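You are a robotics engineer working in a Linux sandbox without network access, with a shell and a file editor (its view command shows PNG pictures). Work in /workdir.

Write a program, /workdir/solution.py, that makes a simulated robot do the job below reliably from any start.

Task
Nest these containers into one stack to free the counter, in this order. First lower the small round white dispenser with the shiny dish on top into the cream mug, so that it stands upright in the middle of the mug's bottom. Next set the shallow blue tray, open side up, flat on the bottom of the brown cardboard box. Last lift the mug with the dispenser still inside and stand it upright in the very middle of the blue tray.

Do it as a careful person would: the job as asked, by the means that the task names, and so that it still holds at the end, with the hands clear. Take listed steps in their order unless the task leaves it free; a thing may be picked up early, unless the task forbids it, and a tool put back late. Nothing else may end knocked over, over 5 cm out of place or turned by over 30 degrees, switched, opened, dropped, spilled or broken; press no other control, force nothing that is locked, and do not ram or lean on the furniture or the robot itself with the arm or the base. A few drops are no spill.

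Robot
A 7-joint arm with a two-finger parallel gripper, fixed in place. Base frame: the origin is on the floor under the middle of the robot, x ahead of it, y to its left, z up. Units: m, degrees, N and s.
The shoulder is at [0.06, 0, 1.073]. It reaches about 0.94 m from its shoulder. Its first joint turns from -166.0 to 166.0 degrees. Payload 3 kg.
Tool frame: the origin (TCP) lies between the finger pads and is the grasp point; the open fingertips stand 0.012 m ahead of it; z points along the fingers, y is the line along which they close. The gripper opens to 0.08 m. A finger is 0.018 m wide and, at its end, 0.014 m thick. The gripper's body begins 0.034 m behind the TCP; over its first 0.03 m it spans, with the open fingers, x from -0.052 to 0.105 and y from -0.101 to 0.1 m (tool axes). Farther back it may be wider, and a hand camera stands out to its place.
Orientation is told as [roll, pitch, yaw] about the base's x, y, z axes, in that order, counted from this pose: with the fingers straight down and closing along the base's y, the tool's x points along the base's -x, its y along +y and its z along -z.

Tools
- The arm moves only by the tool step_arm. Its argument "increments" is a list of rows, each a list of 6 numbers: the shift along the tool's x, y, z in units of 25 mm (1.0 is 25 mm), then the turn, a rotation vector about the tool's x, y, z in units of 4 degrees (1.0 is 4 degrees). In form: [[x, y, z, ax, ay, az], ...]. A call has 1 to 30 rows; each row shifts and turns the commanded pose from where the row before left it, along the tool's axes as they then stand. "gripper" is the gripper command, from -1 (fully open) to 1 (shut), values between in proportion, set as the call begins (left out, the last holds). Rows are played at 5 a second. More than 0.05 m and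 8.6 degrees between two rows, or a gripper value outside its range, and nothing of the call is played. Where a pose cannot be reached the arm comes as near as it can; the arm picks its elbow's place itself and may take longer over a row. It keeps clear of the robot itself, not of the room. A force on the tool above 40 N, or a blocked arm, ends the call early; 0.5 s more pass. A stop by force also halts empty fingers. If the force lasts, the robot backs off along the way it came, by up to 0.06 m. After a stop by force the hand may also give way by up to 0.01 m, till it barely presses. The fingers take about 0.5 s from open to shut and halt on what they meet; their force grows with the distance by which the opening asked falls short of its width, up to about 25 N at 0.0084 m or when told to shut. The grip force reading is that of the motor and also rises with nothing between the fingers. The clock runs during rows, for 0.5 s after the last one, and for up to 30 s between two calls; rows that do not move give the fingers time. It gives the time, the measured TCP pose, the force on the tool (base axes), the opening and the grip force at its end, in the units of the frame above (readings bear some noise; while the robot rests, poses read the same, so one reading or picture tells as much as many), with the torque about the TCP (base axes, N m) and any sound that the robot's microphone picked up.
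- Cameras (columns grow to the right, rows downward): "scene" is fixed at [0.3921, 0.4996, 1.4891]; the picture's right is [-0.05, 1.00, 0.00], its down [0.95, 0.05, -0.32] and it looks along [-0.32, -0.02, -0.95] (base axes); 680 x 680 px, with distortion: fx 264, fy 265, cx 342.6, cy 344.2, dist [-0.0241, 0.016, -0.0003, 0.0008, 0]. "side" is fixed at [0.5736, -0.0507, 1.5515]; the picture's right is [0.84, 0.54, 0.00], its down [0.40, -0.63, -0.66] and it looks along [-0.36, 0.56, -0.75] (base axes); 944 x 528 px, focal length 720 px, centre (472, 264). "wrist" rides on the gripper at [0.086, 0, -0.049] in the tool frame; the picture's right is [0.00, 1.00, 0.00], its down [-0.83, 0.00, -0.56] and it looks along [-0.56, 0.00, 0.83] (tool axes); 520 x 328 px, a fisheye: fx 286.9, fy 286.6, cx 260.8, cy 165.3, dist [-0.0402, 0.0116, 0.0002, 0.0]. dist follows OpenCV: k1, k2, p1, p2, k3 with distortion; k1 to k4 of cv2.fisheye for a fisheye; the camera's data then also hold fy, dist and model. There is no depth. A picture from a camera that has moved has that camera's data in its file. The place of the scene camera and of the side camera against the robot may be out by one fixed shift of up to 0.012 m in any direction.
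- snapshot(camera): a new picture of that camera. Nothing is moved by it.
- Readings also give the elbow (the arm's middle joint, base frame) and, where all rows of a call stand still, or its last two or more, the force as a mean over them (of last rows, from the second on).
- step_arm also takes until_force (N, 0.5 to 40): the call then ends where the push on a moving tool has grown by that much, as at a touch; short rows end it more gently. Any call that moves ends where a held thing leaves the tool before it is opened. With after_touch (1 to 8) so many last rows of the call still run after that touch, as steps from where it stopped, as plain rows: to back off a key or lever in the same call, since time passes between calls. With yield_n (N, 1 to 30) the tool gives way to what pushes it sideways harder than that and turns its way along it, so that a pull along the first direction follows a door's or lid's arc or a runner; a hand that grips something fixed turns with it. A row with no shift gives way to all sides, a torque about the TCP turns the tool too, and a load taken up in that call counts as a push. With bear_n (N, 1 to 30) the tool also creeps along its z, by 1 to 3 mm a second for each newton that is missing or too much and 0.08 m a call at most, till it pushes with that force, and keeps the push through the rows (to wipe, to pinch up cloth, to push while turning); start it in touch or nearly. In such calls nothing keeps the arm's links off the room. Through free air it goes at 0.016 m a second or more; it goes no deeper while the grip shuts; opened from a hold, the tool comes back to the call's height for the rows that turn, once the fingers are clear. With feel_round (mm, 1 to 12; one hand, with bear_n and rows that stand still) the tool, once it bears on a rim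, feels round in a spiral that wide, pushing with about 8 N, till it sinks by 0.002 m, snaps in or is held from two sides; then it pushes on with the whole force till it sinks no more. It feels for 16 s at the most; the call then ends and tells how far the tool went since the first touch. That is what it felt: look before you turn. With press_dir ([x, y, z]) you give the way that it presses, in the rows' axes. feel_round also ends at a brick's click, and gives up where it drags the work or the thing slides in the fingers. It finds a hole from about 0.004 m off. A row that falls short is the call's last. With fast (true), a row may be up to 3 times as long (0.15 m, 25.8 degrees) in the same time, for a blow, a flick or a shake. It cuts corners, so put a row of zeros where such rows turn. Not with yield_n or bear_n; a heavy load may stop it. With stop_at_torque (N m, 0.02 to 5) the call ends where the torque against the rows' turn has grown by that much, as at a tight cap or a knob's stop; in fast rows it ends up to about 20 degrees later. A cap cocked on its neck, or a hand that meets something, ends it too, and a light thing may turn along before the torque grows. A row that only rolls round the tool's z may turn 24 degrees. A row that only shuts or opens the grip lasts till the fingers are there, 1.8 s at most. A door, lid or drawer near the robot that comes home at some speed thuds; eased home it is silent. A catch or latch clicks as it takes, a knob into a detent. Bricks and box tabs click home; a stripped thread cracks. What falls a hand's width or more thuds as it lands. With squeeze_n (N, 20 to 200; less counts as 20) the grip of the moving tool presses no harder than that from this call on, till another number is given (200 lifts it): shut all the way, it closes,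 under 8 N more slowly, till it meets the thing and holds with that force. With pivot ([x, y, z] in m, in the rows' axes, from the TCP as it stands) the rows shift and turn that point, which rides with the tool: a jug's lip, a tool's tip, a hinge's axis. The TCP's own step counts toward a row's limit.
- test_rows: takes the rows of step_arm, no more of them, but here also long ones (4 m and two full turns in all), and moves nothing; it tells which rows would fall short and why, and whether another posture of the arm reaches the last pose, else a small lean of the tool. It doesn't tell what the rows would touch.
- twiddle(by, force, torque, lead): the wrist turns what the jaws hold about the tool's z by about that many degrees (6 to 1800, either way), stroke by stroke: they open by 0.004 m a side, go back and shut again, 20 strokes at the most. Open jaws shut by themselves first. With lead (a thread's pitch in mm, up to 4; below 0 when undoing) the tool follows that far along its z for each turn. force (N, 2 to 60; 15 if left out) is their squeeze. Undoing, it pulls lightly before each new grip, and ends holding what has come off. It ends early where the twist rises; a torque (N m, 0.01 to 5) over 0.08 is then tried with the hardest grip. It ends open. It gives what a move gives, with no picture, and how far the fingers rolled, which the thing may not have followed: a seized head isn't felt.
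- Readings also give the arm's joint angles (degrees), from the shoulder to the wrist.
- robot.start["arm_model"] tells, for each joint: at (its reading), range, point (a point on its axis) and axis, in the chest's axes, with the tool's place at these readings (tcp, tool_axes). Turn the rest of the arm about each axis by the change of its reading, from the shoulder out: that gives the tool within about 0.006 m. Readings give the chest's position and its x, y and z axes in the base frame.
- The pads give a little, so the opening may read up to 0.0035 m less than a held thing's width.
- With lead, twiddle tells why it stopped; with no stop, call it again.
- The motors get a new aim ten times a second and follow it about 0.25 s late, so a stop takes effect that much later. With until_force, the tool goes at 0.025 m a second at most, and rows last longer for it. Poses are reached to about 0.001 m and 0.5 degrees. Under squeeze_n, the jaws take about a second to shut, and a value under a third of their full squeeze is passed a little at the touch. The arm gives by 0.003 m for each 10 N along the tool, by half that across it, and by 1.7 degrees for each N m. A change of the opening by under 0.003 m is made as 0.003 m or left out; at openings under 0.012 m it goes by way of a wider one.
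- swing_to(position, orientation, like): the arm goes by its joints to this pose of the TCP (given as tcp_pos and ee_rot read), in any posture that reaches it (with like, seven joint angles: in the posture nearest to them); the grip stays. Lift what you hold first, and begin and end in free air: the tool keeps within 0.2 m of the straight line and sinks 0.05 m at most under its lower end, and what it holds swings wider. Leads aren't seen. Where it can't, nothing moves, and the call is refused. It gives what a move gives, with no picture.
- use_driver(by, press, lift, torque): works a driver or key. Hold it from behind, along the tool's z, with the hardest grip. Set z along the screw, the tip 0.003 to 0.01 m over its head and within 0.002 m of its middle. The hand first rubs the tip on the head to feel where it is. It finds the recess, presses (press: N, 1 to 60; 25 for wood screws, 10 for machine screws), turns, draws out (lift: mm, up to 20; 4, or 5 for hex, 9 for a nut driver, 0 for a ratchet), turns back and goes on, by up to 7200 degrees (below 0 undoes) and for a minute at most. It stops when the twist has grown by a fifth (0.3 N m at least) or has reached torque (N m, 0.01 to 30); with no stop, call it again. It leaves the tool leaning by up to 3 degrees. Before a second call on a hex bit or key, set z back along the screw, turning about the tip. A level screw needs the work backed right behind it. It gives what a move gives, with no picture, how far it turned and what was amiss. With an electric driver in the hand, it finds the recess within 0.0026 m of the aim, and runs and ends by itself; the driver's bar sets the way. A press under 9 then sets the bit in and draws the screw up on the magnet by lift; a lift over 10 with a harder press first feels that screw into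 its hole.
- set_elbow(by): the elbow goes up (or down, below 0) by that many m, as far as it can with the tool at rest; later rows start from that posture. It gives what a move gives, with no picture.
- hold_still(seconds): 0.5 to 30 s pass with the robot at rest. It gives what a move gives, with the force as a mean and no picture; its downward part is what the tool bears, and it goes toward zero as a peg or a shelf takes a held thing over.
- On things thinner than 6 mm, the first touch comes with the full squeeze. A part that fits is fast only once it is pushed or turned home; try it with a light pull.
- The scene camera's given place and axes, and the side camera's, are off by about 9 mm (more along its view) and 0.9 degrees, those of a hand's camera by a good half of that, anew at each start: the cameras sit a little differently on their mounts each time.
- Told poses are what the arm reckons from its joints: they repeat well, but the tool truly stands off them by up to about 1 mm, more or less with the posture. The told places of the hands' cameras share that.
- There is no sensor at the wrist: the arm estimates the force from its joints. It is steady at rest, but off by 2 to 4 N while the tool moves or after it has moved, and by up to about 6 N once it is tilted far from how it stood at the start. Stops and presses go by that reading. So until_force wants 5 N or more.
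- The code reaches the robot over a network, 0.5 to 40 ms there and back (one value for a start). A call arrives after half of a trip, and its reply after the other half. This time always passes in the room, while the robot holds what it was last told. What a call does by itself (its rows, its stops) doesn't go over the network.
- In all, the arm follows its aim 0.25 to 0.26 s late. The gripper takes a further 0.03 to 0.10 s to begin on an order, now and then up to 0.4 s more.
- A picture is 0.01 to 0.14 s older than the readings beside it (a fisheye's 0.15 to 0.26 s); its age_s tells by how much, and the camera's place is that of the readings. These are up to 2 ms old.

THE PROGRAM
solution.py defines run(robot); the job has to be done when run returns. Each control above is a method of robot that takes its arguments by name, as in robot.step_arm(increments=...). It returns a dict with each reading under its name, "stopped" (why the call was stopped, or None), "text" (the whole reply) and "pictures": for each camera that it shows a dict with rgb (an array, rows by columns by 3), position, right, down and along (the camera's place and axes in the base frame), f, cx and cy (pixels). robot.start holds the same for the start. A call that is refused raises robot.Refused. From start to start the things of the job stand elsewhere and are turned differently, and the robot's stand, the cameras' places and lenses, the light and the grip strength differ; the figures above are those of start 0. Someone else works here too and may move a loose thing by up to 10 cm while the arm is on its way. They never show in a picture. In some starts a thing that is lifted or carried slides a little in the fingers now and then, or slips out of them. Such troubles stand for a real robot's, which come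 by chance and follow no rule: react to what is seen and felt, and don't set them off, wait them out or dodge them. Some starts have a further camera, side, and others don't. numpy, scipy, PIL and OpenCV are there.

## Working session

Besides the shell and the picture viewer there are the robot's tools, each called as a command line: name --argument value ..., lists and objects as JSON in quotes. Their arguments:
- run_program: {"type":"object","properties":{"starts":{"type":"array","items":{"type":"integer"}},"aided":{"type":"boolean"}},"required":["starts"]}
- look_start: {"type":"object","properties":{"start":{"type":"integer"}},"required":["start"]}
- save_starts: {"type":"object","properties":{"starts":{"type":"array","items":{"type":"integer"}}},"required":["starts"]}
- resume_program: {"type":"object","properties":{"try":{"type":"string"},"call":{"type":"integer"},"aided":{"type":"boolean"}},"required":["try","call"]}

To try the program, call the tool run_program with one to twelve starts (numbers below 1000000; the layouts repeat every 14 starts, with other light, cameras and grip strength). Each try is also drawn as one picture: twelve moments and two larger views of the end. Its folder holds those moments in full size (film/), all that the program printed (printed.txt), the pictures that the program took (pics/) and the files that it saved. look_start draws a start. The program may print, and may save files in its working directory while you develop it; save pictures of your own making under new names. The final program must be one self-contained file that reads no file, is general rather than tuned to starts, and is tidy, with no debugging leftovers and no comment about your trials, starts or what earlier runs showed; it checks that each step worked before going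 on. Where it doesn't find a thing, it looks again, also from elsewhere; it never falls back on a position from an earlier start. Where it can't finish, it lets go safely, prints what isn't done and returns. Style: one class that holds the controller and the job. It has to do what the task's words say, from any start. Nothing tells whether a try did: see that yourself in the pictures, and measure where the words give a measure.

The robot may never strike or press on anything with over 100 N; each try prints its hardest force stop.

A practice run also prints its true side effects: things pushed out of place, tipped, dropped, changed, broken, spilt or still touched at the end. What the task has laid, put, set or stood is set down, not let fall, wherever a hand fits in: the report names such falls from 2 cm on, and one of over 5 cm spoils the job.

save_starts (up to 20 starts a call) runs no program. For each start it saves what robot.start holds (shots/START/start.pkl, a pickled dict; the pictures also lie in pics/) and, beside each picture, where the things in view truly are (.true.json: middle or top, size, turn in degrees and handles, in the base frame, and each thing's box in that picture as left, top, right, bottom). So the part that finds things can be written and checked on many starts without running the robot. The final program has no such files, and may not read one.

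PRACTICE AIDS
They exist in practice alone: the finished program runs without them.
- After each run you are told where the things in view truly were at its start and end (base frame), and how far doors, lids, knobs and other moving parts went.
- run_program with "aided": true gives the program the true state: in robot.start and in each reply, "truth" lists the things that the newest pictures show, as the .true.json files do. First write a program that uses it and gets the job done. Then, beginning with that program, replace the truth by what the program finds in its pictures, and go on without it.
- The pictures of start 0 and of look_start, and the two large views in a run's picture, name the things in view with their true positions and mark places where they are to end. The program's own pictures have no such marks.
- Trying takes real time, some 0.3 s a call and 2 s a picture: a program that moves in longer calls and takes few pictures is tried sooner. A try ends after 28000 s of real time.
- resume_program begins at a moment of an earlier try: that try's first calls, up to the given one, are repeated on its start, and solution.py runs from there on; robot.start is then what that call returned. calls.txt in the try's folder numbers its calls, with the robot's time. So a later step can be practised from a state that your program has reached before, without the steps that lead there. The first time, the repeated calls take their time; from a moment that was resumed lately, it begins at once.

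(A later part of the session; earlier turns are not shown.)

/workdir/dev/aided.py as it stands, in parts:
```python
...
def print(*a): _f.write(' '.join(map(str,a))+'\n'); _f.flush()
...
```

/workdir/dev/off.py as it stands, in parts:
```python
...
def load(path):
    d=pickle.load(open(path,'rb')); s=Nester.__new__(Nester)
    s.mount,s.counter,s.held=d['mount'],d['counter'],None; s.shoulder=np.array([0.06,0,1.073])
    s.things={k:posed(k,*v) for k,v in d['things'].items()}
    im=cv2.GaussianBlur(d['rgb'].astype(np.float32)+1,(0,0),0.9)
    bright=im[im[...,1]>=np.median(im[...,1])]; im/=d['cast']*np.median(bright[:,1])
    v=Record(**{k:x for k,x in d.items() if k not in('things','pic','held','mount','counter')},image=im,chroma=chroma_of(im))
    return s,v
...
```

```bash
cd /workdir && sed -n 700,1073p solution.py
```

```text
            for turn, distance in ((0, 0.25), (45, 0.35), (0, 0.25), (-45, 0.35), (45, 0.25)):
                view = self.look_at(self.seated(self.things[kind]).foot + 0.03 * UP, turn, distance)
                for other in self.bystanders(kind):
                    if within(self.things[kind], other) and not (self.held and self.held.kind == other.kind):
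                        self.spot(view, other.kind)
                thing = self.spot(view, kind)
                if thing and thing.share > 0.2 and (kind != 'mug' or self.find_handle(view, thing) or self.held
                                                    or within(thing, self.things['tray'])):
                    return view
            sweep = self.sweep(self.azimuth(self.things['box'].foot))
            thing = next(filter(None, (self.search(view, kind) for view in sweep)), None)
            if thing is None:
                break
            self.keep(thing)
        raise RuntimeError(f'the {kind} is not to be seen standing upright')

    def survey(self):
        """Find all four things, and calibrate the wrist camera on them."""
        views = {name: self.read_picture(picture) for name, picture in self.robot.start['pictures'].items()}
        boxes = [self.fit(view, guess, ROUGHLY) for view in views.values() for guess in self.guesses(view, 'box')[:2]]
        box = max(boxes, key=lambda thing: thing.match * thing.tint * thing.share, default=None)
        sightings = []
        self.open_to(0.08)
        self.move(raised(self.aim, max(0.0, self.counter + 0.36 - self.aim[2])))
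        for count, view in enumerate(self.sweep(self.azimuth(box.foot if box else self.aim))):
            if count == 0:
                self.calibrate_roughly([views['wrist'], view])
            found = [self.search(self.remount(view), kind) for kind in MODELS]
            sightings += [(view, self.keep(thing)) for thing in found if thing]
            if len(self.things) == len(MODELS):
                break
        else:
            raise RuntimeError('not found: ' + ', '.join(kind for kind in MODELS if kind not in self.things))
        for kind, turn in (('box', 50), ('box', -40), ('mug', -40)):
            view = self.look_at(self.things[kind].foot + 0.03 * UP, turn, 0.3)
            found = [self.fit(view, thing, ROUGHLY) for thing in self.things.values()]
            sightings += [(view, self.keep(thing)) for thing in found
                          if thing.match > thing.model.enough + 0.1 and thing.share > 0.4]
        self.calibrate(sightings)
        for thing in list(self.things.values()):
            self.keep(self.seated(thing))

    # Planning

    @staticmethod
    def grips(kind):
        """Ways to hold a thing: a point on its top, a depth, the tool's yaw, pitch and lean, an entry and a cost.

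        The mug all but fills the open hand, so the fingers come down at an entry beside it and slide in from there.
        The tray is pinched by one wall, less deeply where the hand has no more room.
        """
        shape = MODELS[kind]
        usual = dict(point=shape.height * UP, depth=HOLDS[kind].depth, pitch=0, lean=0, entry=np.zeros(3), cost=0)
        if kind == 'dispenser':
            ways = [dict(yaw=yaw) for yaw in range(0, 360, 15)]
        elif kind == 'mug':
            ways = [dict(yaw=end + swing, pitch=-slant, entry=-0.03 * heading(swing), cost=2 * slant)
                    for end, swing, slant in product((0, 180), SWINGS, (0, 7.5, 15))]
        else:
            ways = [dict(point=(shape.half[k % 2] - 0.001) * heading(90 * k) + shape.height * UP
                         + shift * (shape.half[1 - k % 2] - 0.02) * heading(90 * k + 90),
                         yaw=90 * (k + flip), lean=lean * flip, cost=3 * lean + 25 * abs(shift) + 15 * (1 - k % 2))
                    for k, shift, flip, lean in product(range(4), (0, -0.5, 0.5, -1, 1), (1, -1), (0, 6, 12, 18, 24))]
            ways += [{**way, 'depth': 0.005, 'cost': way['cost'] + 40} for way in ways if not way['lean']]
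        return [Record(**{**usual, **way}) for way in ways]

    def grip_pose(self, thing, grip, offset=0.0):
        """The tool's pose for a grip, shifted by an offset in the thing's frame."""
        tool = thing.axes @ attitude(grip.yaw, grip.pitch, grip.lean)
        tcp = thing.foot + thing.axes @ (grip.point + offset) + (grip.depth - FINGERTIP) * tool[:, 2]
        return self.pose_at(tcp, *angles_of(tool))

    @staticmethod
    def as_held(kind, grip):
        """Where a grip puts a thing in the tool frame."""
        axes = attitude(grip.yaw, grip.pitch).T
        return posed(kind, (FINGERTIP - grip.depth) * UP - axes @ grip.point, axes)

    @staticmethod
    def seats(kind):
        """Ways for a thing to stand in its holder: a shift from the middle, a yaw and a cost."""
        if kind == 'dispenser':
            ways = [((0, 0), yaw, 0) for yaw in range(0, 360, 15)]
        elif kind == 'mug':
            ways = [((0, 0), end + swing, abs(swing) / 3) for end in (0, 180) for swing in SWINGS]
        else:
            ways = [(shift, 90 * k, 40 * (k % 2) + 2000 * span(shift))
                    for k in range(4) for shift in product((0, -0.015, 0.015), (0, -0.01, 0.01))]
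        return [Record(shift=np.array([*shift, 0]), yaw=yaw, cost=cost) for shift, yaw, cost in ways]

    def seat_pose(self, held, seat):
        """The tool's pose at which a held thing stands on its holder's bottom."""
        holder = self.things[HOLDER[held.kind]]
        yaw, pitch, roll = angles_of(holder.axes @ turned(seat.yaw * UP) @ held.axes.T)
        if held.kind != 'mug':
            pitch = roll = 0.0
        foot = holder.foot + holder.axes @ seat.shift + holder.model.floor * UP
        return self.pose_at(foot - attitude(yaw, pitch, roll) @ held.foot, yaw, pitch, roll)

    @staticmethod
    def gap(blocks, origin, axes, things):
        """The least distance from blocks at a pose to the tops of things."""
        points = np.vstack([thing.model.tops @ thing.axes.T + thing.foot for thing in things])
        local, low, high = in_blocks(blocks, (points - origin) @ axes)
        return np.maximum(low - local, local - high).max(2).min()

    def hand_gap(self, pose, opening, things):
        """The least distance from the hand, with the space that its fingers sweep, to the tops of things."""
        swept = (0, -0.009, -opening / 2 - 0.015, -0.036, 0.009, opening / 2 + 0.015, FINGERTIP)
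        return self.gap(np.vstack([fingers(opening), swept, HAND_BODY]), pose[:3], attitude(*pose[3:]), things)

    def strain(self, pose):
        """A cost for working with the arm stretched or the wrist wound; infinite out of reach."""
        if not (self.reachable(pose) and self.reachable(raised(pose, 0.1))):
            return np.inf
        return 0.15 * abs(pose[3] - self.azimuth(pose)) + 600 * max(0.0, self.stretch(pose) - 0.68)

    def best_seat(self, held, from_yaw):
        """The cost of the best way to stand a held thing in its holder, and that way."""
        options = []
        for seat in self.seats(held.kind):
            pose = self.seat_pose(held, seat)
            options.append((seat.cost + self.strain(pose) + 0.1 * abs(pose[3] - from_yaw), pose, seat))
        others = self.bystanders(held.kind)
        for cost, pose, seat in sorted(options, key=lambda option: option[0]):
            if cost == np.inf or held.kind == 'dispenser':
                return cost, seat
            tool = attitude(*pose[3:])
            room = self.gap(held.model.blocks, pose[:3] + tool @ held.foot, tool @ held.axes,
                            [other for other in others if other.kind != 'tray'])
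            if room > 0.004 and self.hand_gap(raised(pose, 0.008), HOLDS[held.kind].release, others) > 0.002:
                return cost, seat
        return np.inf, None

    def clutter(self, view, tray, grip):
        """The share of the counter under the outer finger that does not look bare."""
        pose = self.grip_pose(tray, grip)
        tool = attitude(pose[3])
        side = np.sign((pose[:3] - tray.foot) @ tool[:, 1])
        patch = np.array(list(product((-0.01, 0, 0.01), side * np.linspace(0.010, 0.028, 4), [0.012])))
        points = pose[:3] + patch @ tool.T
        pixels = project(view, points)[None]
        bare = coloured('dispenser', sample(view.chroma, pixels) / 2) * (sample(view.image[..., 1], pixels) > 0.4)
        return ((1 - bare[0]) * self.visible(view, points, tray)).mean()

    def best_grip(self, view, kind):
        """The best grip that has room and that the arm reaches both here and in the holder, or None."""
        thing, best, least = self.things[kind], None, np.inf
        for grip in self.grips(kind):
            pose, entry = self.grip_pose(thing, grip), self.grip_pose(thing, grip, grip.entry)
            cost = (grip.cost + max(self.strain(pose), self.strain(entry))
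                    + 60 * sum(span(entry[:3] - snag) < 0.025 for snag in self.snags))
            if cost >= least:
                continue
            room = min(self.hand_gap(at, HOLDS[kind].approach, self.bystanders(kind)) for at in (pose, entry))
            if room < 0.0015:
                continue
            cost += 4000 * max(0.0, 0.015 - room) + self.best_seat(self.as_held(kind, grip), pose[3])[0]
            if kind == 'tray':
                cost += 100 * self.clutter(view, thing, grip)
            if cost < least:
                best, least = grip, cost
        return best

    # Handling

    def holding(self):
        low, high = HOLDS[self.held.kind].held
        return low < self.reading['width'] < high

    def bite(self):
        """How far the fingertips still reach below the held thing's top."""
        return FINGERTIP - (self.held.foot + self.held.axes @ self.grip.point)[2]

    def check_hold(self, view):
        """Whether the thing is still in the hand; if so, note how it hangs now, for it may have slid."""
        if not self.holding():
            return False
        guess = self.in_hand()
        fits = [self.fit(view, posed(guess.kind, guess.foot - slide * UP, guess.axes), HANGING)
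                for slide in (0, 0.005, 0.010)]
        best = max(fits, key=lambda fit: fit.score)
        best = max(best, self.fit(view, best, HANGING if best.match > 0.85 else ASKEW), key=lambda fit: fit.score)
        if best.match > best.model.enough:
            self.keep(best)
            self.held = posed(best.kind, (best.foot - view.tcp) @ view.tool, view.tool.T @ best.axes)
        return True

    def tray_came_up(self, view, rise):
        """Whether the tray, which fits the mug snugly, has been lifted with it."""
        tray = self.things['tray']
        if self.held.kind != 'mug' or not within(self.in_hand(), tray):
            return False
        guesses = [posed('tray', tray.foot + up * UP, tray.axes) for up in (0, rise)]
        fits = [self.fit(view, guess, HANGING) for guess in guesses]
        stayed, came = (fit.score - 30 * np.linalg.norm(fit.foot - guess.foot) for fit, guess in zip(fits, guesses))
        return came > stayed

    def grasp(self, kind, grip):
        """Go down round a thing, looking on the way that it is still there, and shut the fingers on it."""
        first = self.things[kind]
        steps = [(self.travel, grip.entry + 0.06 * UP), (self.close_in, grip.entry + (grip.depth + 0.008) * UP),
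                 (self.lower, grip.entry)] + [(self.close_in, 0.0)] * int(grip.entry.any())
        self.open_to(HOLDS[kind].approach)
        for go, offset in steps:
            thing = go(self.grip_pose(self.things[kind], grip, offset)) and self.follow(self.shoot(), kind)
            if not thing or span(thing.foot - first.foot) > 0.006:
                self.snags.append(self.grip_pose(first, grip, grip.entry)[:3])
                return False
        self.open_to(0.0)
        self.held, self.grip, self.origin = self.as_held(kind, grip), grip, self.aim
        return self.holding()

    def lift(self, slack):
        """Lift the gripped thing a little. True if it hangs free and has slid by less than the slack."""
        if not self.move(raised(self.aim, LIFT), step=0.008):
            return False
        view = self.shoot()
        return (self.check_hold(view) and self.bite() > HOLDS[self.held.kind].depth - slack
                and not self.tray_came_up(view, LIFT))

    def line_up(self, seat, height):
        """Bring the held thing over its seat, by pictures that show it together with its holder."""
        holder = HOLDER[self.held.kind]
        first = self.things[holder]
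        tolerance = 0.002 if height < 0.03 or holder == 'mug' else 0.009
        for _ in range(3):
            view = self.shoot()
            if not self.check_hold(view):
                return False
            seen = self.follow(view, holder)
            if not seen or span(seen.foot - first.foot) > 0.01:
                return False
            error = raised(self.seat_pose(self.held, seat), height) - self.measured_pose(self.aim[3])
            error[3] = wrap(error[3])
            if not self.move(self.aim + error, step=0.005):
                return False
            if span(error) < tolerance and np.linalg.norm(error[3:]) < 1.5:
                break
        return True

    def lower_in(self):
        """Lower the held thing to its holder's bottom, or as far as the hand fits. False if it lands higher."""
        kind = self.held.kind
        holder = self.things[HOLDER[kind]]
        bottom = holder.foot[2] + holder.model.floor
        depths = np.arange(0, self.in_hand().foot[2] - bottom + 0.004, 0.0005)
        free = [self.hand_gap(raised(self.measured_pose(0), -depth), HOLDS[kind].release,
                              self.bystanders(kind)) > 0.0015 for depth in depths]
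        lowest = self.height() - depths[:np.cumprod(free).sum()].max(initial=0)
        over = self.reading['tcp_pos']
        if self.aim[2] > lowest + 0.045 and not self.feel_to(raised(self.aim, lowest + 0.012 - self.aim[2])):
            return False
        self.lower(np.array([*over[:2], lowest, *self.aim[3:]]))
        return self.holding() and (self.height() < lowest + 0.008
                                   or self.check_hold(self.shoot()) and self.in_hand().foot[2] < bottom + 0.0055)

    def ease_in(self, seat):
        """Lower the mug into the tray; where it catches, lift it and try again at another twist."""
        tray = MODELS['tray']
        near = tray.height + 0.006
        self.feel_to(raised(self.aim, self.seat_pose(self.held, seat)[2] + near - self.aim[2]))
        for twist in TWISTS:
            if not self.line_up(Record(shift=seat.shift, yaw=seat.yaw + twist), near):
                return False
            above = self.aim
            if self.lower_in():
                return True
            caught = self.height()
            inside = self.in_hand().foot[2] < self.things['tray'].foot[2] + tray.height - 0.002
            if inside and twist == TWISTS[-1] or self.bite() < 0.005:
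                return True
            if not (self.holding() and self.move(above, step=0.005)):
                return False
            if inside and self.tray_came_up(self.shoot(), self.height() - caught):
                self.lower(raised(above, caught - 0.008 - above[2]))
                return True
        return False

    def set_down(self):
        """Carry the held thing to its holder and lower it in. True when it is to be let go."""
        cost, seat = self.best_seat(self.held, self.aim[3])
        if cost == np.inf:
            return False
        pose = self.seat_pose(self.held, seat)
        height = self.clear_height(pose) - pose[2]
        if not (self.travel(raised(pose, height)) and self.line_up(seat, height)):
            return False
        return self.ease_in(seat) if self.held.kind == 'mug' else self.lower_in()

    def deliver(self):
        """Set the held thing down in its holder, looking for the holder anew if that fails."""
        for tries_left in (2, 1, 0):
            if self.set_down():
                return True
            if not (self.holding() and tries_left):
                return False
            self.find(HOLDER[self.held.kind])

    def put_back(self):
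        """Stand the held thing where it was taken from."""
        if self.holding() and self.travel(raised(self.origin, LIFT)):
            self.lower(raised(self.origin, -0.005))

    def let_go(self):
        """Open the fingers a little and go straight up. Tells how far the thing had left to fall."""
        thing = self.in_hand()
        self.open_to(HOLDS[thing.kind].release if self.holding() else HOLDS[thing.kind].approach)
        landed = self.keep(self.seated(thing))
        self.held = None
        self.move(raised(self.aim, 0.03), step=0.008)
        return thing.foot[2] - landed.foot[2]

    # The job

    def fault(self, view, kind):
        """What is wrong with the way that a thing stands in its holder, or None."""
        holder = self.things[HOLDER[kind]]
        if not within(self.things[kind], holder):
            return f'the {kind} is not in the {holder.kind}'
        if kind != 'dispenser' and self.perched(self.fit(view, self.things[kind], HANGING)):
            return f'the {kind} does not stand flat in the {holder.kind}'
        if span(self.things[kind].foot - holder.foot) > {'dispenser': 0.01, 'tray': 0.04, 'mug': 0.005}[kind]:
            return f'the {kind} is not in the middle of the {holder.kind}'
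        return None

    def nest(self, kind):
        """Bring a thing into its holder, starting afresh until it is seen to stand there.

        A thing that has fallen into its place is taken up and set down again, if the hand fits in.
        """
        holder, fall = HOLDER[kind], 0.0
        for attempt in range(ATTEMPTS + 1):
            if not within(self.things[kind], self.things[holder]):
                self.find(holder)
            view = self.find(kind)
            fault = self.fault(view, kind)
            grip = self.best_grip(view, kind) if (fault or fall > 0.015) and attempt < ATTEMPTS else None
            if grip is None:
                if fault:
                    raise RuntimeError(f'{fault}, and no way is left to take it there')
                return
            if self.grasp(kind, grip):
                if not (self.lift(slack=0.004 + 0.0005 * attempt) and self.deliver()):
                    self.put_back()
            if self.held:
                fall = self.let_go()
            self.travel(raised(self.aim, max(0.0, self.clear_height(self.aim) - self.aim[2])))
            self.open_to(0.08)

    def work(self):
        """Do the three steps in their order, look the stack over, and end with the hand empty and clear."""
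        to_do = list(HOLDER)
        try:
            self.survey()
            for kind in HOLDER:
                self.nest(kind)
                to_do.remove(kind)
            to_do = [kind for kind in HOLDER if self.fault(self.find(kind), kind)]
        except (RuntimeError, self.robot.Refused) as reason:
            print(f'Stopped: {reason}.')
            if self.held:
                self.put_back()
                self.let_go()
        else:
            if not to_do:
                print('Done: the dispenser stands in the mug, the mug in the tray and the tray in the box.')
        for kind in to_do:
            print(f'Not done: the {kind} into the {HOLDER[kind]}.')
        self.travel(self.drawn_in(raised(self.aim, max(0.0, self.counter + 0.28 - self.aim[2])), 0.69))


def run(robot):
    Nester(robot).work()
```

```bash
cd /workdir && cp solution.py dev/final_a.py && sha256sum solution.py && python3 -c "import ast;ast.parse(open('solution.py').read())"
```

```text
b9c710a6f66470c4ff3a919f0d7f0a2dc1b150e3f0ebe3f6a0baf4123026e50b  solution.py
```

run_program --starts '[210,211,212,213,214,215,216,217,218,219,220,221]'

```text
start 210: the program ran to its end; ended at 236 s after 239 calls; force stops 0; side effects: none; picture: runs/030_start210/film.png
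truly, at the start (base frame, m): alcohol dispenser middle [0.305, 0.304, 0.785], turned 116.0 degrees; mug middle [0.434, 0.294, 0.797], turned -91.0 degrees; parts tray middle [0.416, 0.719, 0.759], turned -91.0 degrees; box for repaired phones top [0.57, 0.472, 0.752], turned 0.0 degrees
truly, at the end (base frame, m): alcohol dispenser middle [0.573, 0.475, 0.796], turned -150.0 degrees; mug middle [0.589, 0.473, 0.802], turned 3.0 degrees; parts tray middle [0.571, 0.472, 0.762], turned 179.0 degrees; box for repaired phones top [0.57, 0.472, 0.752], turned 0.0 degrees; box for repaired phones middle [0.57, 0.472, 0.78], turned 0.0 degrees; pliers middle [0.629, 0.634, 0.758], turned -15.0 degrees; notebook middle [0.64, 0.282, 0.756], turned 85.0 degrees; insulating tape middle [0.51, 0.772, 0.759], turned 0.0 degrees
Done: the dispenser stands in the mug, the mug in the tray and the tray in the box.

start 211: the program ran to its end; ended at 268 s after 258 calls; force stops 0; side effects: none; picture: runs/030_start211/film.png
truly, at the start (base frame, m): alcohol dispenser middle [0.379, 0.504, 0.784], turned -64.0 degrees; mug middle [0.347, 0.289, 0.797], turned 30.0 degrees; parts tray middle [0.326, 0.789, 0.76], turned -56.0 degrees; box for repaired phones top [0.57, 0.475, 0.752], turned 0.0 degrees
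truly, at the end (base frame, m): alcohol dispenser middle [0.569, 0.477, 0.796], turned -110.0 degrees; mug middle [0.586, 0.478, 0.802], turned 3.0 degrees; parts tray middle [0.569, 0.477, 0.762], turned 0.0 degrees; box for repaired phones top [0.57, 0.475, 0.752], turned 0.0 degrees; box for repaired phones middle [0.57, 0.475, 0.78], turned 0.0 degrees; pliers middle [0.629, 0.637, 0.758], turned -15.0 degrees; notebook middle [0.64, 0.285, 0.756], turned 85.0 degrees; insulating tape middle [0.51, 0.775, 0.759], turned 0.0 degrees
Done: the dispenser stands in the mug, the mug in the tray and the tray in the box.

start 212: the program ran to its end; ended at 252 s after 242 calls; force stops 0; side effects: none; picture: runs/030_start212/film.png
truly, at the start (base frame, m): alcohol dispenser middle [0.373, 0.465, 0.784], turned -70.0 degrees; mug middle [0.386, 0.25, 0.797], turned 5.0 degrees; parts tray middle [0.455, 0.746, 0.759], turned -93.0 degrees; box for repaired phones top [0.568, 0.56, 0.752], turned 0.0 degrees
truly, at the end (base frame, m): alcohol dispenser middle [0.566, 0.562, 0.796], turned -82.0 degrees; mug middle [0.586, 0.565, 0.802], turned 6.0 degrees; parts tray middle [0.569, 0.563, 0.762], turned -178.0 degrees; box for repaired phones top [0.568, 0.56, 0.752], turned 0.0 degrees; box for repaired phones middle [0.568, 0.56, 0.78], turned 0.0 degrees; notebook middle [0.638, 0.37, 0.756], turned 85.0 degrees; pliers middle [0.627, 0.722, 0.758], turned -15.0 degrees; insulating tape middle [0.508, 0.86, 0.759], turned 0.0 degrees
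truly, parts that move: orange cupboard door turns from 0 (shut) to 100 (open) degrees: 0 at the start, 0 to 0 on the way, 0 at the end
Done: the dispenser stands in the mug, the mug in the tray and the tray in the box.

start 213: the program ran to its end; ended at 287 s after 275 calls; force stops 0; side effects: none; picture: runs/030_start213/film.png
truly, at the start (base frame, m): alcohol dispenser middle [0.409, 0.553, 0.784], turned 20.0 degrees; mug middle [0.476, 0.33, 0.797], turned -101.0 degrees; parts tray middle [0.364, 0.67, 0.759], turned 114.0 degrees; box for repaired phones top [0.611, 0.51, 0.752], turned 0.0 degrees
truly, at the end (base frame, m): alcohol dispenser middle [0.611, 0.509, 0.796], turned -70.0 degrees; mug middle [0.593, 0.509, 0.802], turned -177.0 degrees; parts tray middle [0.611, 0.51, 0.762], turned 0.0 degrees; box for repaired phones top [0.611, 0.51, 0.752], turned 0.0 degrees; box for repaired phones middle [0.611, 0.51, 0.78], turned 0.0 degrees; notebook middle [0.681, 0.32, 0.756], turned 85.0 degrees; pliers middle [0.67, 0.672, 0.758], turned -15.0 degrees; insulating tape middle [0.551, 0.81, 0.759], turned 0.0 degrees; cotton bud pot middle [0.73, 0.82, 0.797], turned 0.0 degrees
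Done: the dispenser stands in the mug, the mug in the tray and the tray in the box.

start 214: the program ran to its end; ended at 267 s after 262 calls; force stops 0; side effects: none; picture: runs/030_start214/film.png
truly, at the start (base frame, m): alcohol dispenser middle [0.308, 0.507, 0.785], turned -93.0 degrees; mug middle [0.343, 0.275, 0.797], turned 20.0 degrees; parts tray middle [0.388, 0.742, 0.759], turned 140.0 degrees; box for repaired phones top [0.604, 0.51, 0.752], turned 0.0 degrees
truly, at the end (base frame, m): alcohol dispenser middle [0.604, 0.513, 0.796], turned -112.0 degrees; mug middle [0.62, 0.512, 0.802], turned 3.0 degrees; parts tray middle [0.603, 0.512, 0.762], turned 180.0 degrees; box for repaired phones top [0.604, 0.51, 0.752], turned 0.0 degrees; box for repaired phones middle [0.604, 0.51, 0.78], turned 0.0 degrees; pliers middle [0.663, 0.672, 0.758], turned -15.0 degrees; notebook middle [0.674, 0.32, 0.756], turned 85.0 degrees; insulating tape middle [0.544, 0.81, 0.759], turned 0.0 degrees; cotton bud pot middle [0.73, 0.82, 0.797], turned 0.0 degrees
Done: the dispenser stands in the mug, the mug in the tray and the tray in the box.

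start 215: the program ran to its end; ended at 221 s after 194 calls; force stops 0; side effects: alcohol tipped; mug tipped; picture: runs/030_start215/film.png
truly, at the start (base frame, m): alcohol dispenser middle [0.325, 0.396, 0.784], turned 136.0 degrees; mug middle [0.388, 0.234, 0.797], turned 90.0 degrees; parts tray middle [0.308, 0.632, 0.76], turned 84.0 degrees; box for repaired phones top [0.534, 0.51, 0.752], turned 0.0 degrees; box for repaired phones middle [0.534, 0.51, 0.78], turned 0.0 degrees; notebook middle [0.604, 0.32, 0.756], turned 85.0 degrees
truly, at the end (base frame, m): alcohol dispenser middle [0.47, 0.343, 0.787], turned 147.0 degrees; mug middle [0.46, 0.356, 0.785], turned 140.0 degrees; parts tray middle [0.535, 0.509, 0.762], turned 1.0 degrees; box for repaired phones top [0.534, 0.51, 0.752], turned 0.0 degrees
truly, parts that move: orange cupboard door turns from 0 (shut) to 100 (open) degrees: 0 at the start, 0 to 0 on the way, 0 at the end
Stopped: the mug is not to be seen standing upright.
Not done: the mug into the tray.

start 216: the program ran to its end; ended at 246 s after 253 calls; force stops 0; side effects: none; picture: runs/030_start216/film.png
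truly, at the start (base frame, m): alcohol dispenser middle [0.327, 0.416, 0.784], turned 108.0 degrees; mug middle [0.321, 0.318, 0.797], turned -180.0 degrees; parts tray middle [0.309, 0.602, 0.76], turned 71.0 degrees; box for repaired phones top [0.57, 0.5, 0.752], turned 0.0 degrees
truly, at the end (base frame, m): alcohol dispenser middle [0.571, 0.501, 0.796], turned 96.0 degrees; mug middle [0.553, 0.502, 0.802], turned 177.0 degrees; parts tray middle [0.571, 0.501, 0.762], turned 0.0 degrees; box for repaired phones top [0.57, 0.5, 0.752], turned 0.0 degrees; box for repaired phones middle [0.57, 0.5, 0.78], turned 0.0 degrees; pliers middle [0.629, 0.662, 0.758], turned -15.0 degrees; notebook middle [0.64, 0.31, 0.756], turned 85.0 degrees; insulating tape middle [0.51, 0.8, 0.759], turned 0.0 degrees
truly, parts that move: orange cupboard door turns from 0 (shut) to 100 (open) degrees: 0 at the start, 0 to 0 on the way, 0 at the end
Done: the dispenser stands in the mug, the mug in the tray and the tray in the box.

start 217: the program ran to its end; ended at 225 s after 226 calls; force stops 0; side effects: none; picture: runs/030_start217/film.png
truly, at the start (base frame, m): alcohol dispenser middle [0.392, 0.347, 0.784], turned -131.0 degrees; mug middle [0.386, 0.222, 0.797], turned -30.0 degrees; parts tray middle [0.314, 0.6, 0.76], turned 74.0 degrees; box for repaired phones top [0.521, 0.529, 0.752], turned -179.0 degrees
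truly, at the end (base frame, m): alcohol dispenser middle [0.522, 0.53, 0.796], turned -94.0 degrees; mug middle [0.539, 0.532, 0.802], turned 6.0 degrees; parts tray middle [0.522, 0.53, 0.762], turned 2.0 degrees; box for repaired phones top [0.521, 0.529, 0.752], turned -179.0 degrees; box for repaired phones middle [0.521, 0.529, 0.78], turned -179.0 degrees; pliers middle [0.589, 0.672, 0.758], turned -15.0 degrees; notebook middle [0.6, 0.32, 0.756], turned 85.0 degrees; insulating tape middle [0.47, 0.81, 0.759], turned 0.0 degrees; cotton bud pot middle [0.73, 0.82, 0.797], turned 0.0 degrees
truly, parts that move: orange cupboard door turns from 0 (shut) to 100 (open) degrees: 0 at the start, 0 to 0 on the way, 0 at the end
Done: the dispenser stands in the mug, the mug in the tray and the tray in the box.

start 218: the program ran to its end; ended at 207 s after 195 calls; force stops 0; side effects: none; picture: runs/030_start218/film.png
truly, at the start (base frame, m): alcohol dispenser middle [0.316, 0.393, 0.784], turned -36.0 degrees; mug middle [0.327, 0.218, 0.797], turned -121.0 degrees; parts tray middle [0.344, 0.587, 0.759], turned 13.0 degrees; box for repaired phones top [0.57, 0.407, 0.752], turned 0.0 degrees
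truly, at the end (base frame, m): alcohol dispenser middle [0.57, 0.408, 0.796], turned -93.0 degrees; mug middle [0.553, 0.406, 0.802], turned -177.0 degrees; parts tray middle [0.571, 0.407, 0.762], turned -1.0 degrees; box for repaired phones top [0.57, 0.407, 0.752], turned 0.0 degrees; box for repaired phones middle [0.57, 0.407, 0.78], turned 0.0 degrees; pliers middle [0.629, 0.569, 0.758], turned -15.0 degrees; notebook middle [0.64, 0.217, 0.756], turned 85.0 degrees; insulating tape middle [0.51, 0.707, 0.759], turned 0.0 degrees
truly, parts that move: orange cupboard door turns from 0 (shut) to 100 (open) degrees: 0 at the start, 0 to 0 on the way, 0 at the end
Done: the dispenser stands in the mug, the mug in the tray and the tray in the box.

start 219: the program ran to its end; ended at 267 s after 270 calls; force stops 0; side effects: none; picture: runs/030_start219/film.png
truly, at the start (base frame, m): alcohol dispenser middle [0.363, 0.472, 0.784], turned -34.0 degrees; mug middle [0.352, 0.296, 0.797], turned 158.0 degrees; parts tray middle [0.382, 0.572, 0.759], turned -4.0 degrees; box for repaired phones top [0.57, 0.455, 0.752], turned 0.0 degrees; box for repaired phones middle [0.57, 0.455, 0.78], turned 0.0 degrees
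truly, at the end (base frame, m): alcohol dispenser middle [0.571, 0.456, 0.796], turned -15.0 degrees; mug middle [0.553, 0.455, 0.802], turned -176.0 degrees; parts tray middle [0.572, 0.456, 0.762], turned -1.0 degrees; box for repaired phones top [0.57, 0.455, 0.752], turned 0.0 degrees; box for repaired phones middle [0.57, 0.455, 0.78], turned 0.0 degrees; pliers middle [0.629, 0.617, 0.758], turned -15.0 degrees; notebook middle [0.64, 0.265, 0.756], turned 85.0 degrees; insulating tape middle [0.51, 0.755, 0.759], turned 0.0 degrees
truly, parts that move: orange cupboard door turns from 0 (shut) to 100 (open) degrees: 0 at the start, 0 to 0 on the way, 0 at the end
Done: the dispenser stands in the mug, the mug in the tray and the tray in the box.

start 220: the program ran to its end; ended at 206 s after 199 calls; force stops 0; side effects: none; picture: runs/030_start220/film.png
truly, at the start (base frame, m): alcohol dispenser middle [0.361, 0.512, 0.784], turned -60.0 degrees; mug middle [0.362, 0.388, 0.797], turned -132.0 degrees; parts tray middle [0.376, 0.831, 0.76], turned -22.0 degrees; box for repaired phones top [0.548, 0.51, 0.752], turned 0.0 degrees
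truly, at the end (base frame, m): alcohol dispenser middle [0.55, 0.512, 0.796], turned -118.0 degrees; mug middle [0.532, 0.511, 0.802], turned -177.0 degrees; parts tray middle [0.55, 0.512, 0.762], turned 0.0 degrees; box for repaired phones top [0.548, 0.51, 0.752], turned 0.0 degrees; box for repaired phones middle [0.548, 0.51, 0.78], turned 0.0 degrees; pliers middle [0.607, 0.672, 0.758], turned -15.0 degrees; notebook middle [0.618, 0.32, 0.756], turned 85.0 degrees; insulating tape middle [0.488, 0.81, 0.759], turned 0.0 degrees
Done: the dispenser stands in the mug, the mug in the tray and the tray in the box.

start 221: the program ran to its end; ended at 199 s after 195 calls; force stops 0; side effects: none; picture: runs/030_start221/film.png
truly, at the start (base frame, m): alcohol dispenser middle [0.601, 0.003, 0.784], turned 119.0 degrees; mug middle [0.51, -0.073, 0.797], turned -56.0 degrees; parts tray middle [0.835, 0.345, 0.759], turned -113.0 degrees; box for repaired phones top [0.79, -0.016, 0.752], turned -45.0 degrees
truly, at the end (base frame, m): alcohol dispenser middle [0.792, -0.014, 0.796], turned 126.0 degrees; mug middle [0.806, -0.026, 0.802], turned -38.0 degrees; parts tray middle [0.792, -0.015, 0.762], turned 137.0 degrees; box for repaired phones top [0.79, -0.016, 0.752], turned -45.0 degrees; box for repaired phones middle [0.79, -0.016, 0.78], turned -45.0 degrees; pliers middle [0.946, 0.057, 0.758], turned -60.0 degrees; notebook middle [0.705, -0.2, 0.756], turned 40.0 degrees; cotton bud pot middle [1.096, 0.064, 0.797], turned -45.0 degrees; insulating tape middle [0.959, 0.239, 0.759], turned -45.0 degrees
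Done: the dispenser stands in the mug, the mug in the tray and the tray in the box.
```

View /workdir/runs/030_start215/film.png

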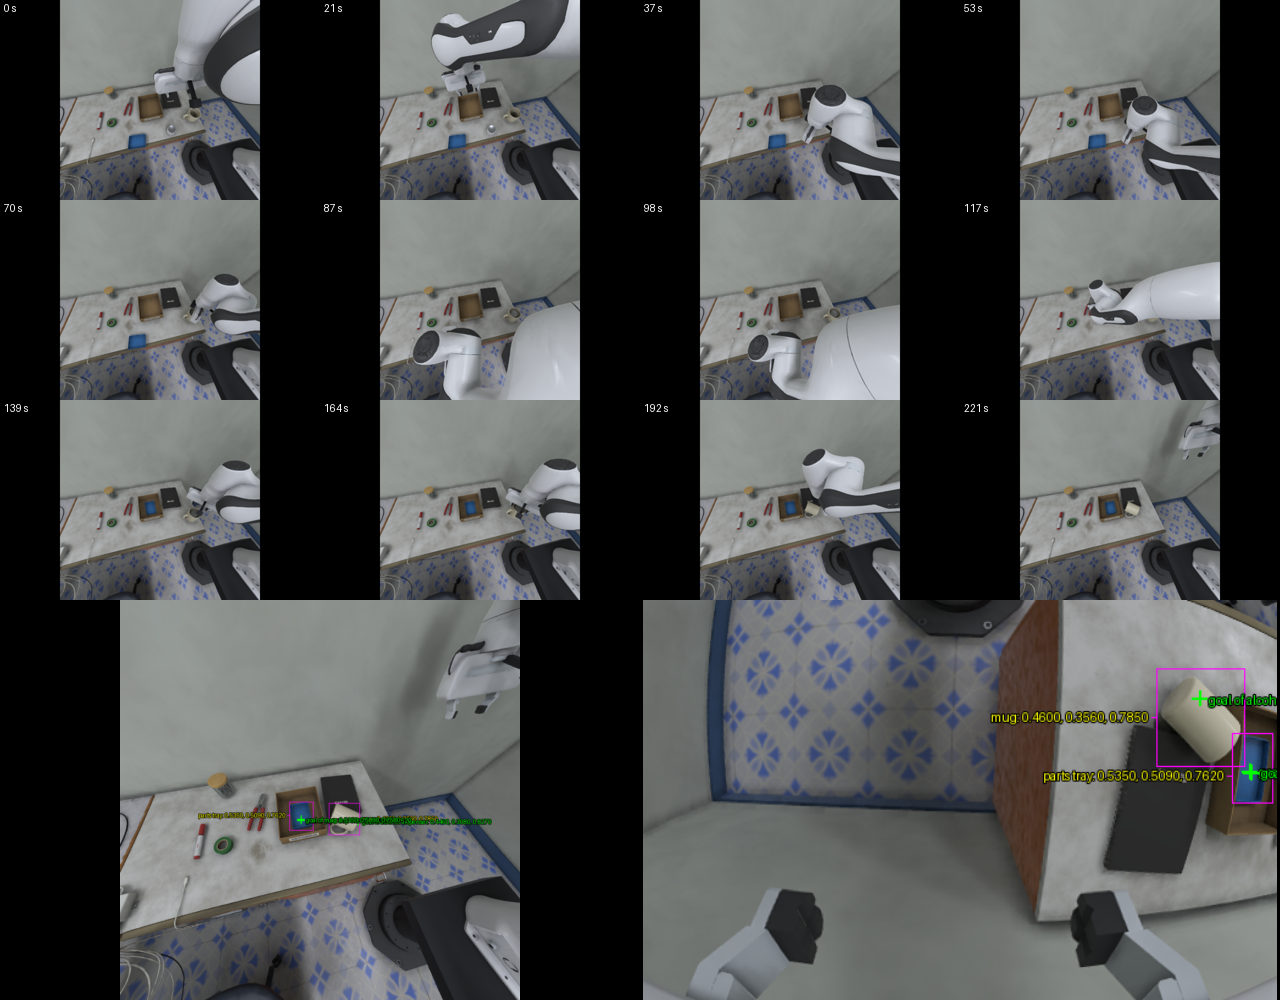

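```bash
cd /workdir/runs/030_start215 && ls . film; ls pics | wc -l; ls pics | tail -60 | tr '\n' ' '; echo; sed -n 135,194p calls.txt | cut -c1-220; cat printed.txt
```

```text
.:
calls.txt
film
film.png
pics
printed.txt
solution.py

film:
00_0s.png
01_21s.png
02_37s.png
03_53s.png
04_70s.png
05_87s.png
06_98s.png
07_117s.png
08_139s.png
09_164s.png
10_192s.png
11_221s.png
84
053_wrist.json 053_wrist.png 058_wrist.json 058_wrist.png 077_wrist.json 077_wrist.png 080_wrist.json 080_wrist.png 084_wrist.json 084_wrist.png 090_wrist.json 090_wrist.png 093_wrist.json 093_wrist.png 107_wrist.json 107_wrist.png 111_wrist.json 111_wrist.png 116_wrist.json 116_wrist.png 135_wrist.json 135_wrist.png 138_wrist.json 138_wrist.png 142_wrist.json 142_wrist.png 147_wrist.json 147_wrist.png 151_wrist.json 151_wrist.png 171_wrist.json 171_wrist.png 174_wrist.json 174_wrist.png 178_wrist.json 178_wrist.png 188_wrist.json 188_wrist.png 191_wrist.json 191_wrist.png 194_wrist.json 194_wrist.png 198_wrist.json 198_wrist.png 201_wrist.json 201_wrist.png 205_wrist.json 205_wrist.png 208_wrist.json 208_wrist.png 211_wrist.json 211_wrist.png 215_wrist.json 215_wrist.png 218_wrist.json 218_wrist.png 221_wrist.json 221_wrist.png 225_wrist.json 225_wrist.png 
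135 147.0 s step_arm
136 147.8 s step_arm
137 148.5 s step_arm
138 149.2 s step_arm
139 149.9 s step_arm
140 150.6 s step_arm
141 151.3 s step_arm
142 152.0 s step_arm
143 152.7 s step_arm
144 153.4 s step_arm
145 154.4 s hold_still
146 154.5 s snapshot
147 156.8 s step_arm
148 157.8 s hold_still
149 157.8 s snapshot
150 159.6 s step_arm
151 160.9 s step_arm
152 161.9 s hold_still
153 161.9 s snapshot
154 163.6 s step_arm
155 165.6 s step_arm
156 166.7 s step_arm
157 168.0 s step_arm
158 168.7 s step_arm
159 171.4 s step_arm
160 172.4 s hold_still
161 172.4 s snapshot
162 174.5 s step_arm
163 175.5 s hold_still
164 175.5 s snapshot
165 178.7 s step_arm
166 179.7 s hold_still
167 179.7 s snapshot
168 182.6 s step_arm
169 183.6 s hold_still
170 183.6 s snapshot
171 186.8 s step_arm
172 187.8 s hold_still
173 187.8 s snapshot
174 192.3 s step_arm
175 193.3 s hold_still
176 193.3 s snapshot
177 196.2 s step_arm
178 197.2 s hold_still
179 197.2 s snapshot
180 199.9 s step_arm
181 200.9 s hold_still
182 200.9 s snapshot
183 204.6 s step_arm
184 205.7 s hold_still
185 205.7 s snapshot
186 208.2 s step_arm
187 209.2 s hold_still
188 209.2 s snapshot
189 212.8 s step_arm
190 213.8 s hold_still
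191 213.8 s snapshot
192 219.9 s step_arm
193 220.9 s hold_still
194 220.9 s snapshot
Stopped: the mug is not to be seen standing upright.
Not done: the mug into the tray.
```

```bash
cd /workdir/runs/030_start215 && python3 -c "
import cv2,numpy as np,json
n=['138','142','147','171','174','178','188','191','194']
ims=[cv2.imread(f'pics/{k}_wrist.png') for k in n]
for k,i in zip(n,ims):
    cv2.putText(i,k,(5,20),0,0.7,(0,255,255),2)
    print(k,json.load(open(f'pics/{k}_wrist.json'))['position'])
cv2.imwrite('/workdir/dev/m215.png',np.vstack([np.hstack(ims[i:i+3]) for i in (0,3,6)]))
"
```

```text
138 [0.464, 0.4336, 1.012]
142 [0.3357, 0.182, 1.0235]
147 [0.3489, 0.2561, 0.9474]
171 [0.3506, 0.2564, 0.8869]
174 [0.3299, 0.2764, 0.8877]
178 [0.3294, 0.2767, 0.9121]
188 [0.4645, 0.4338, 1.0124]
191 [0.3866, 0.2683, 1.0236]
194 [0.4263, 0.221, 1.1207]
```

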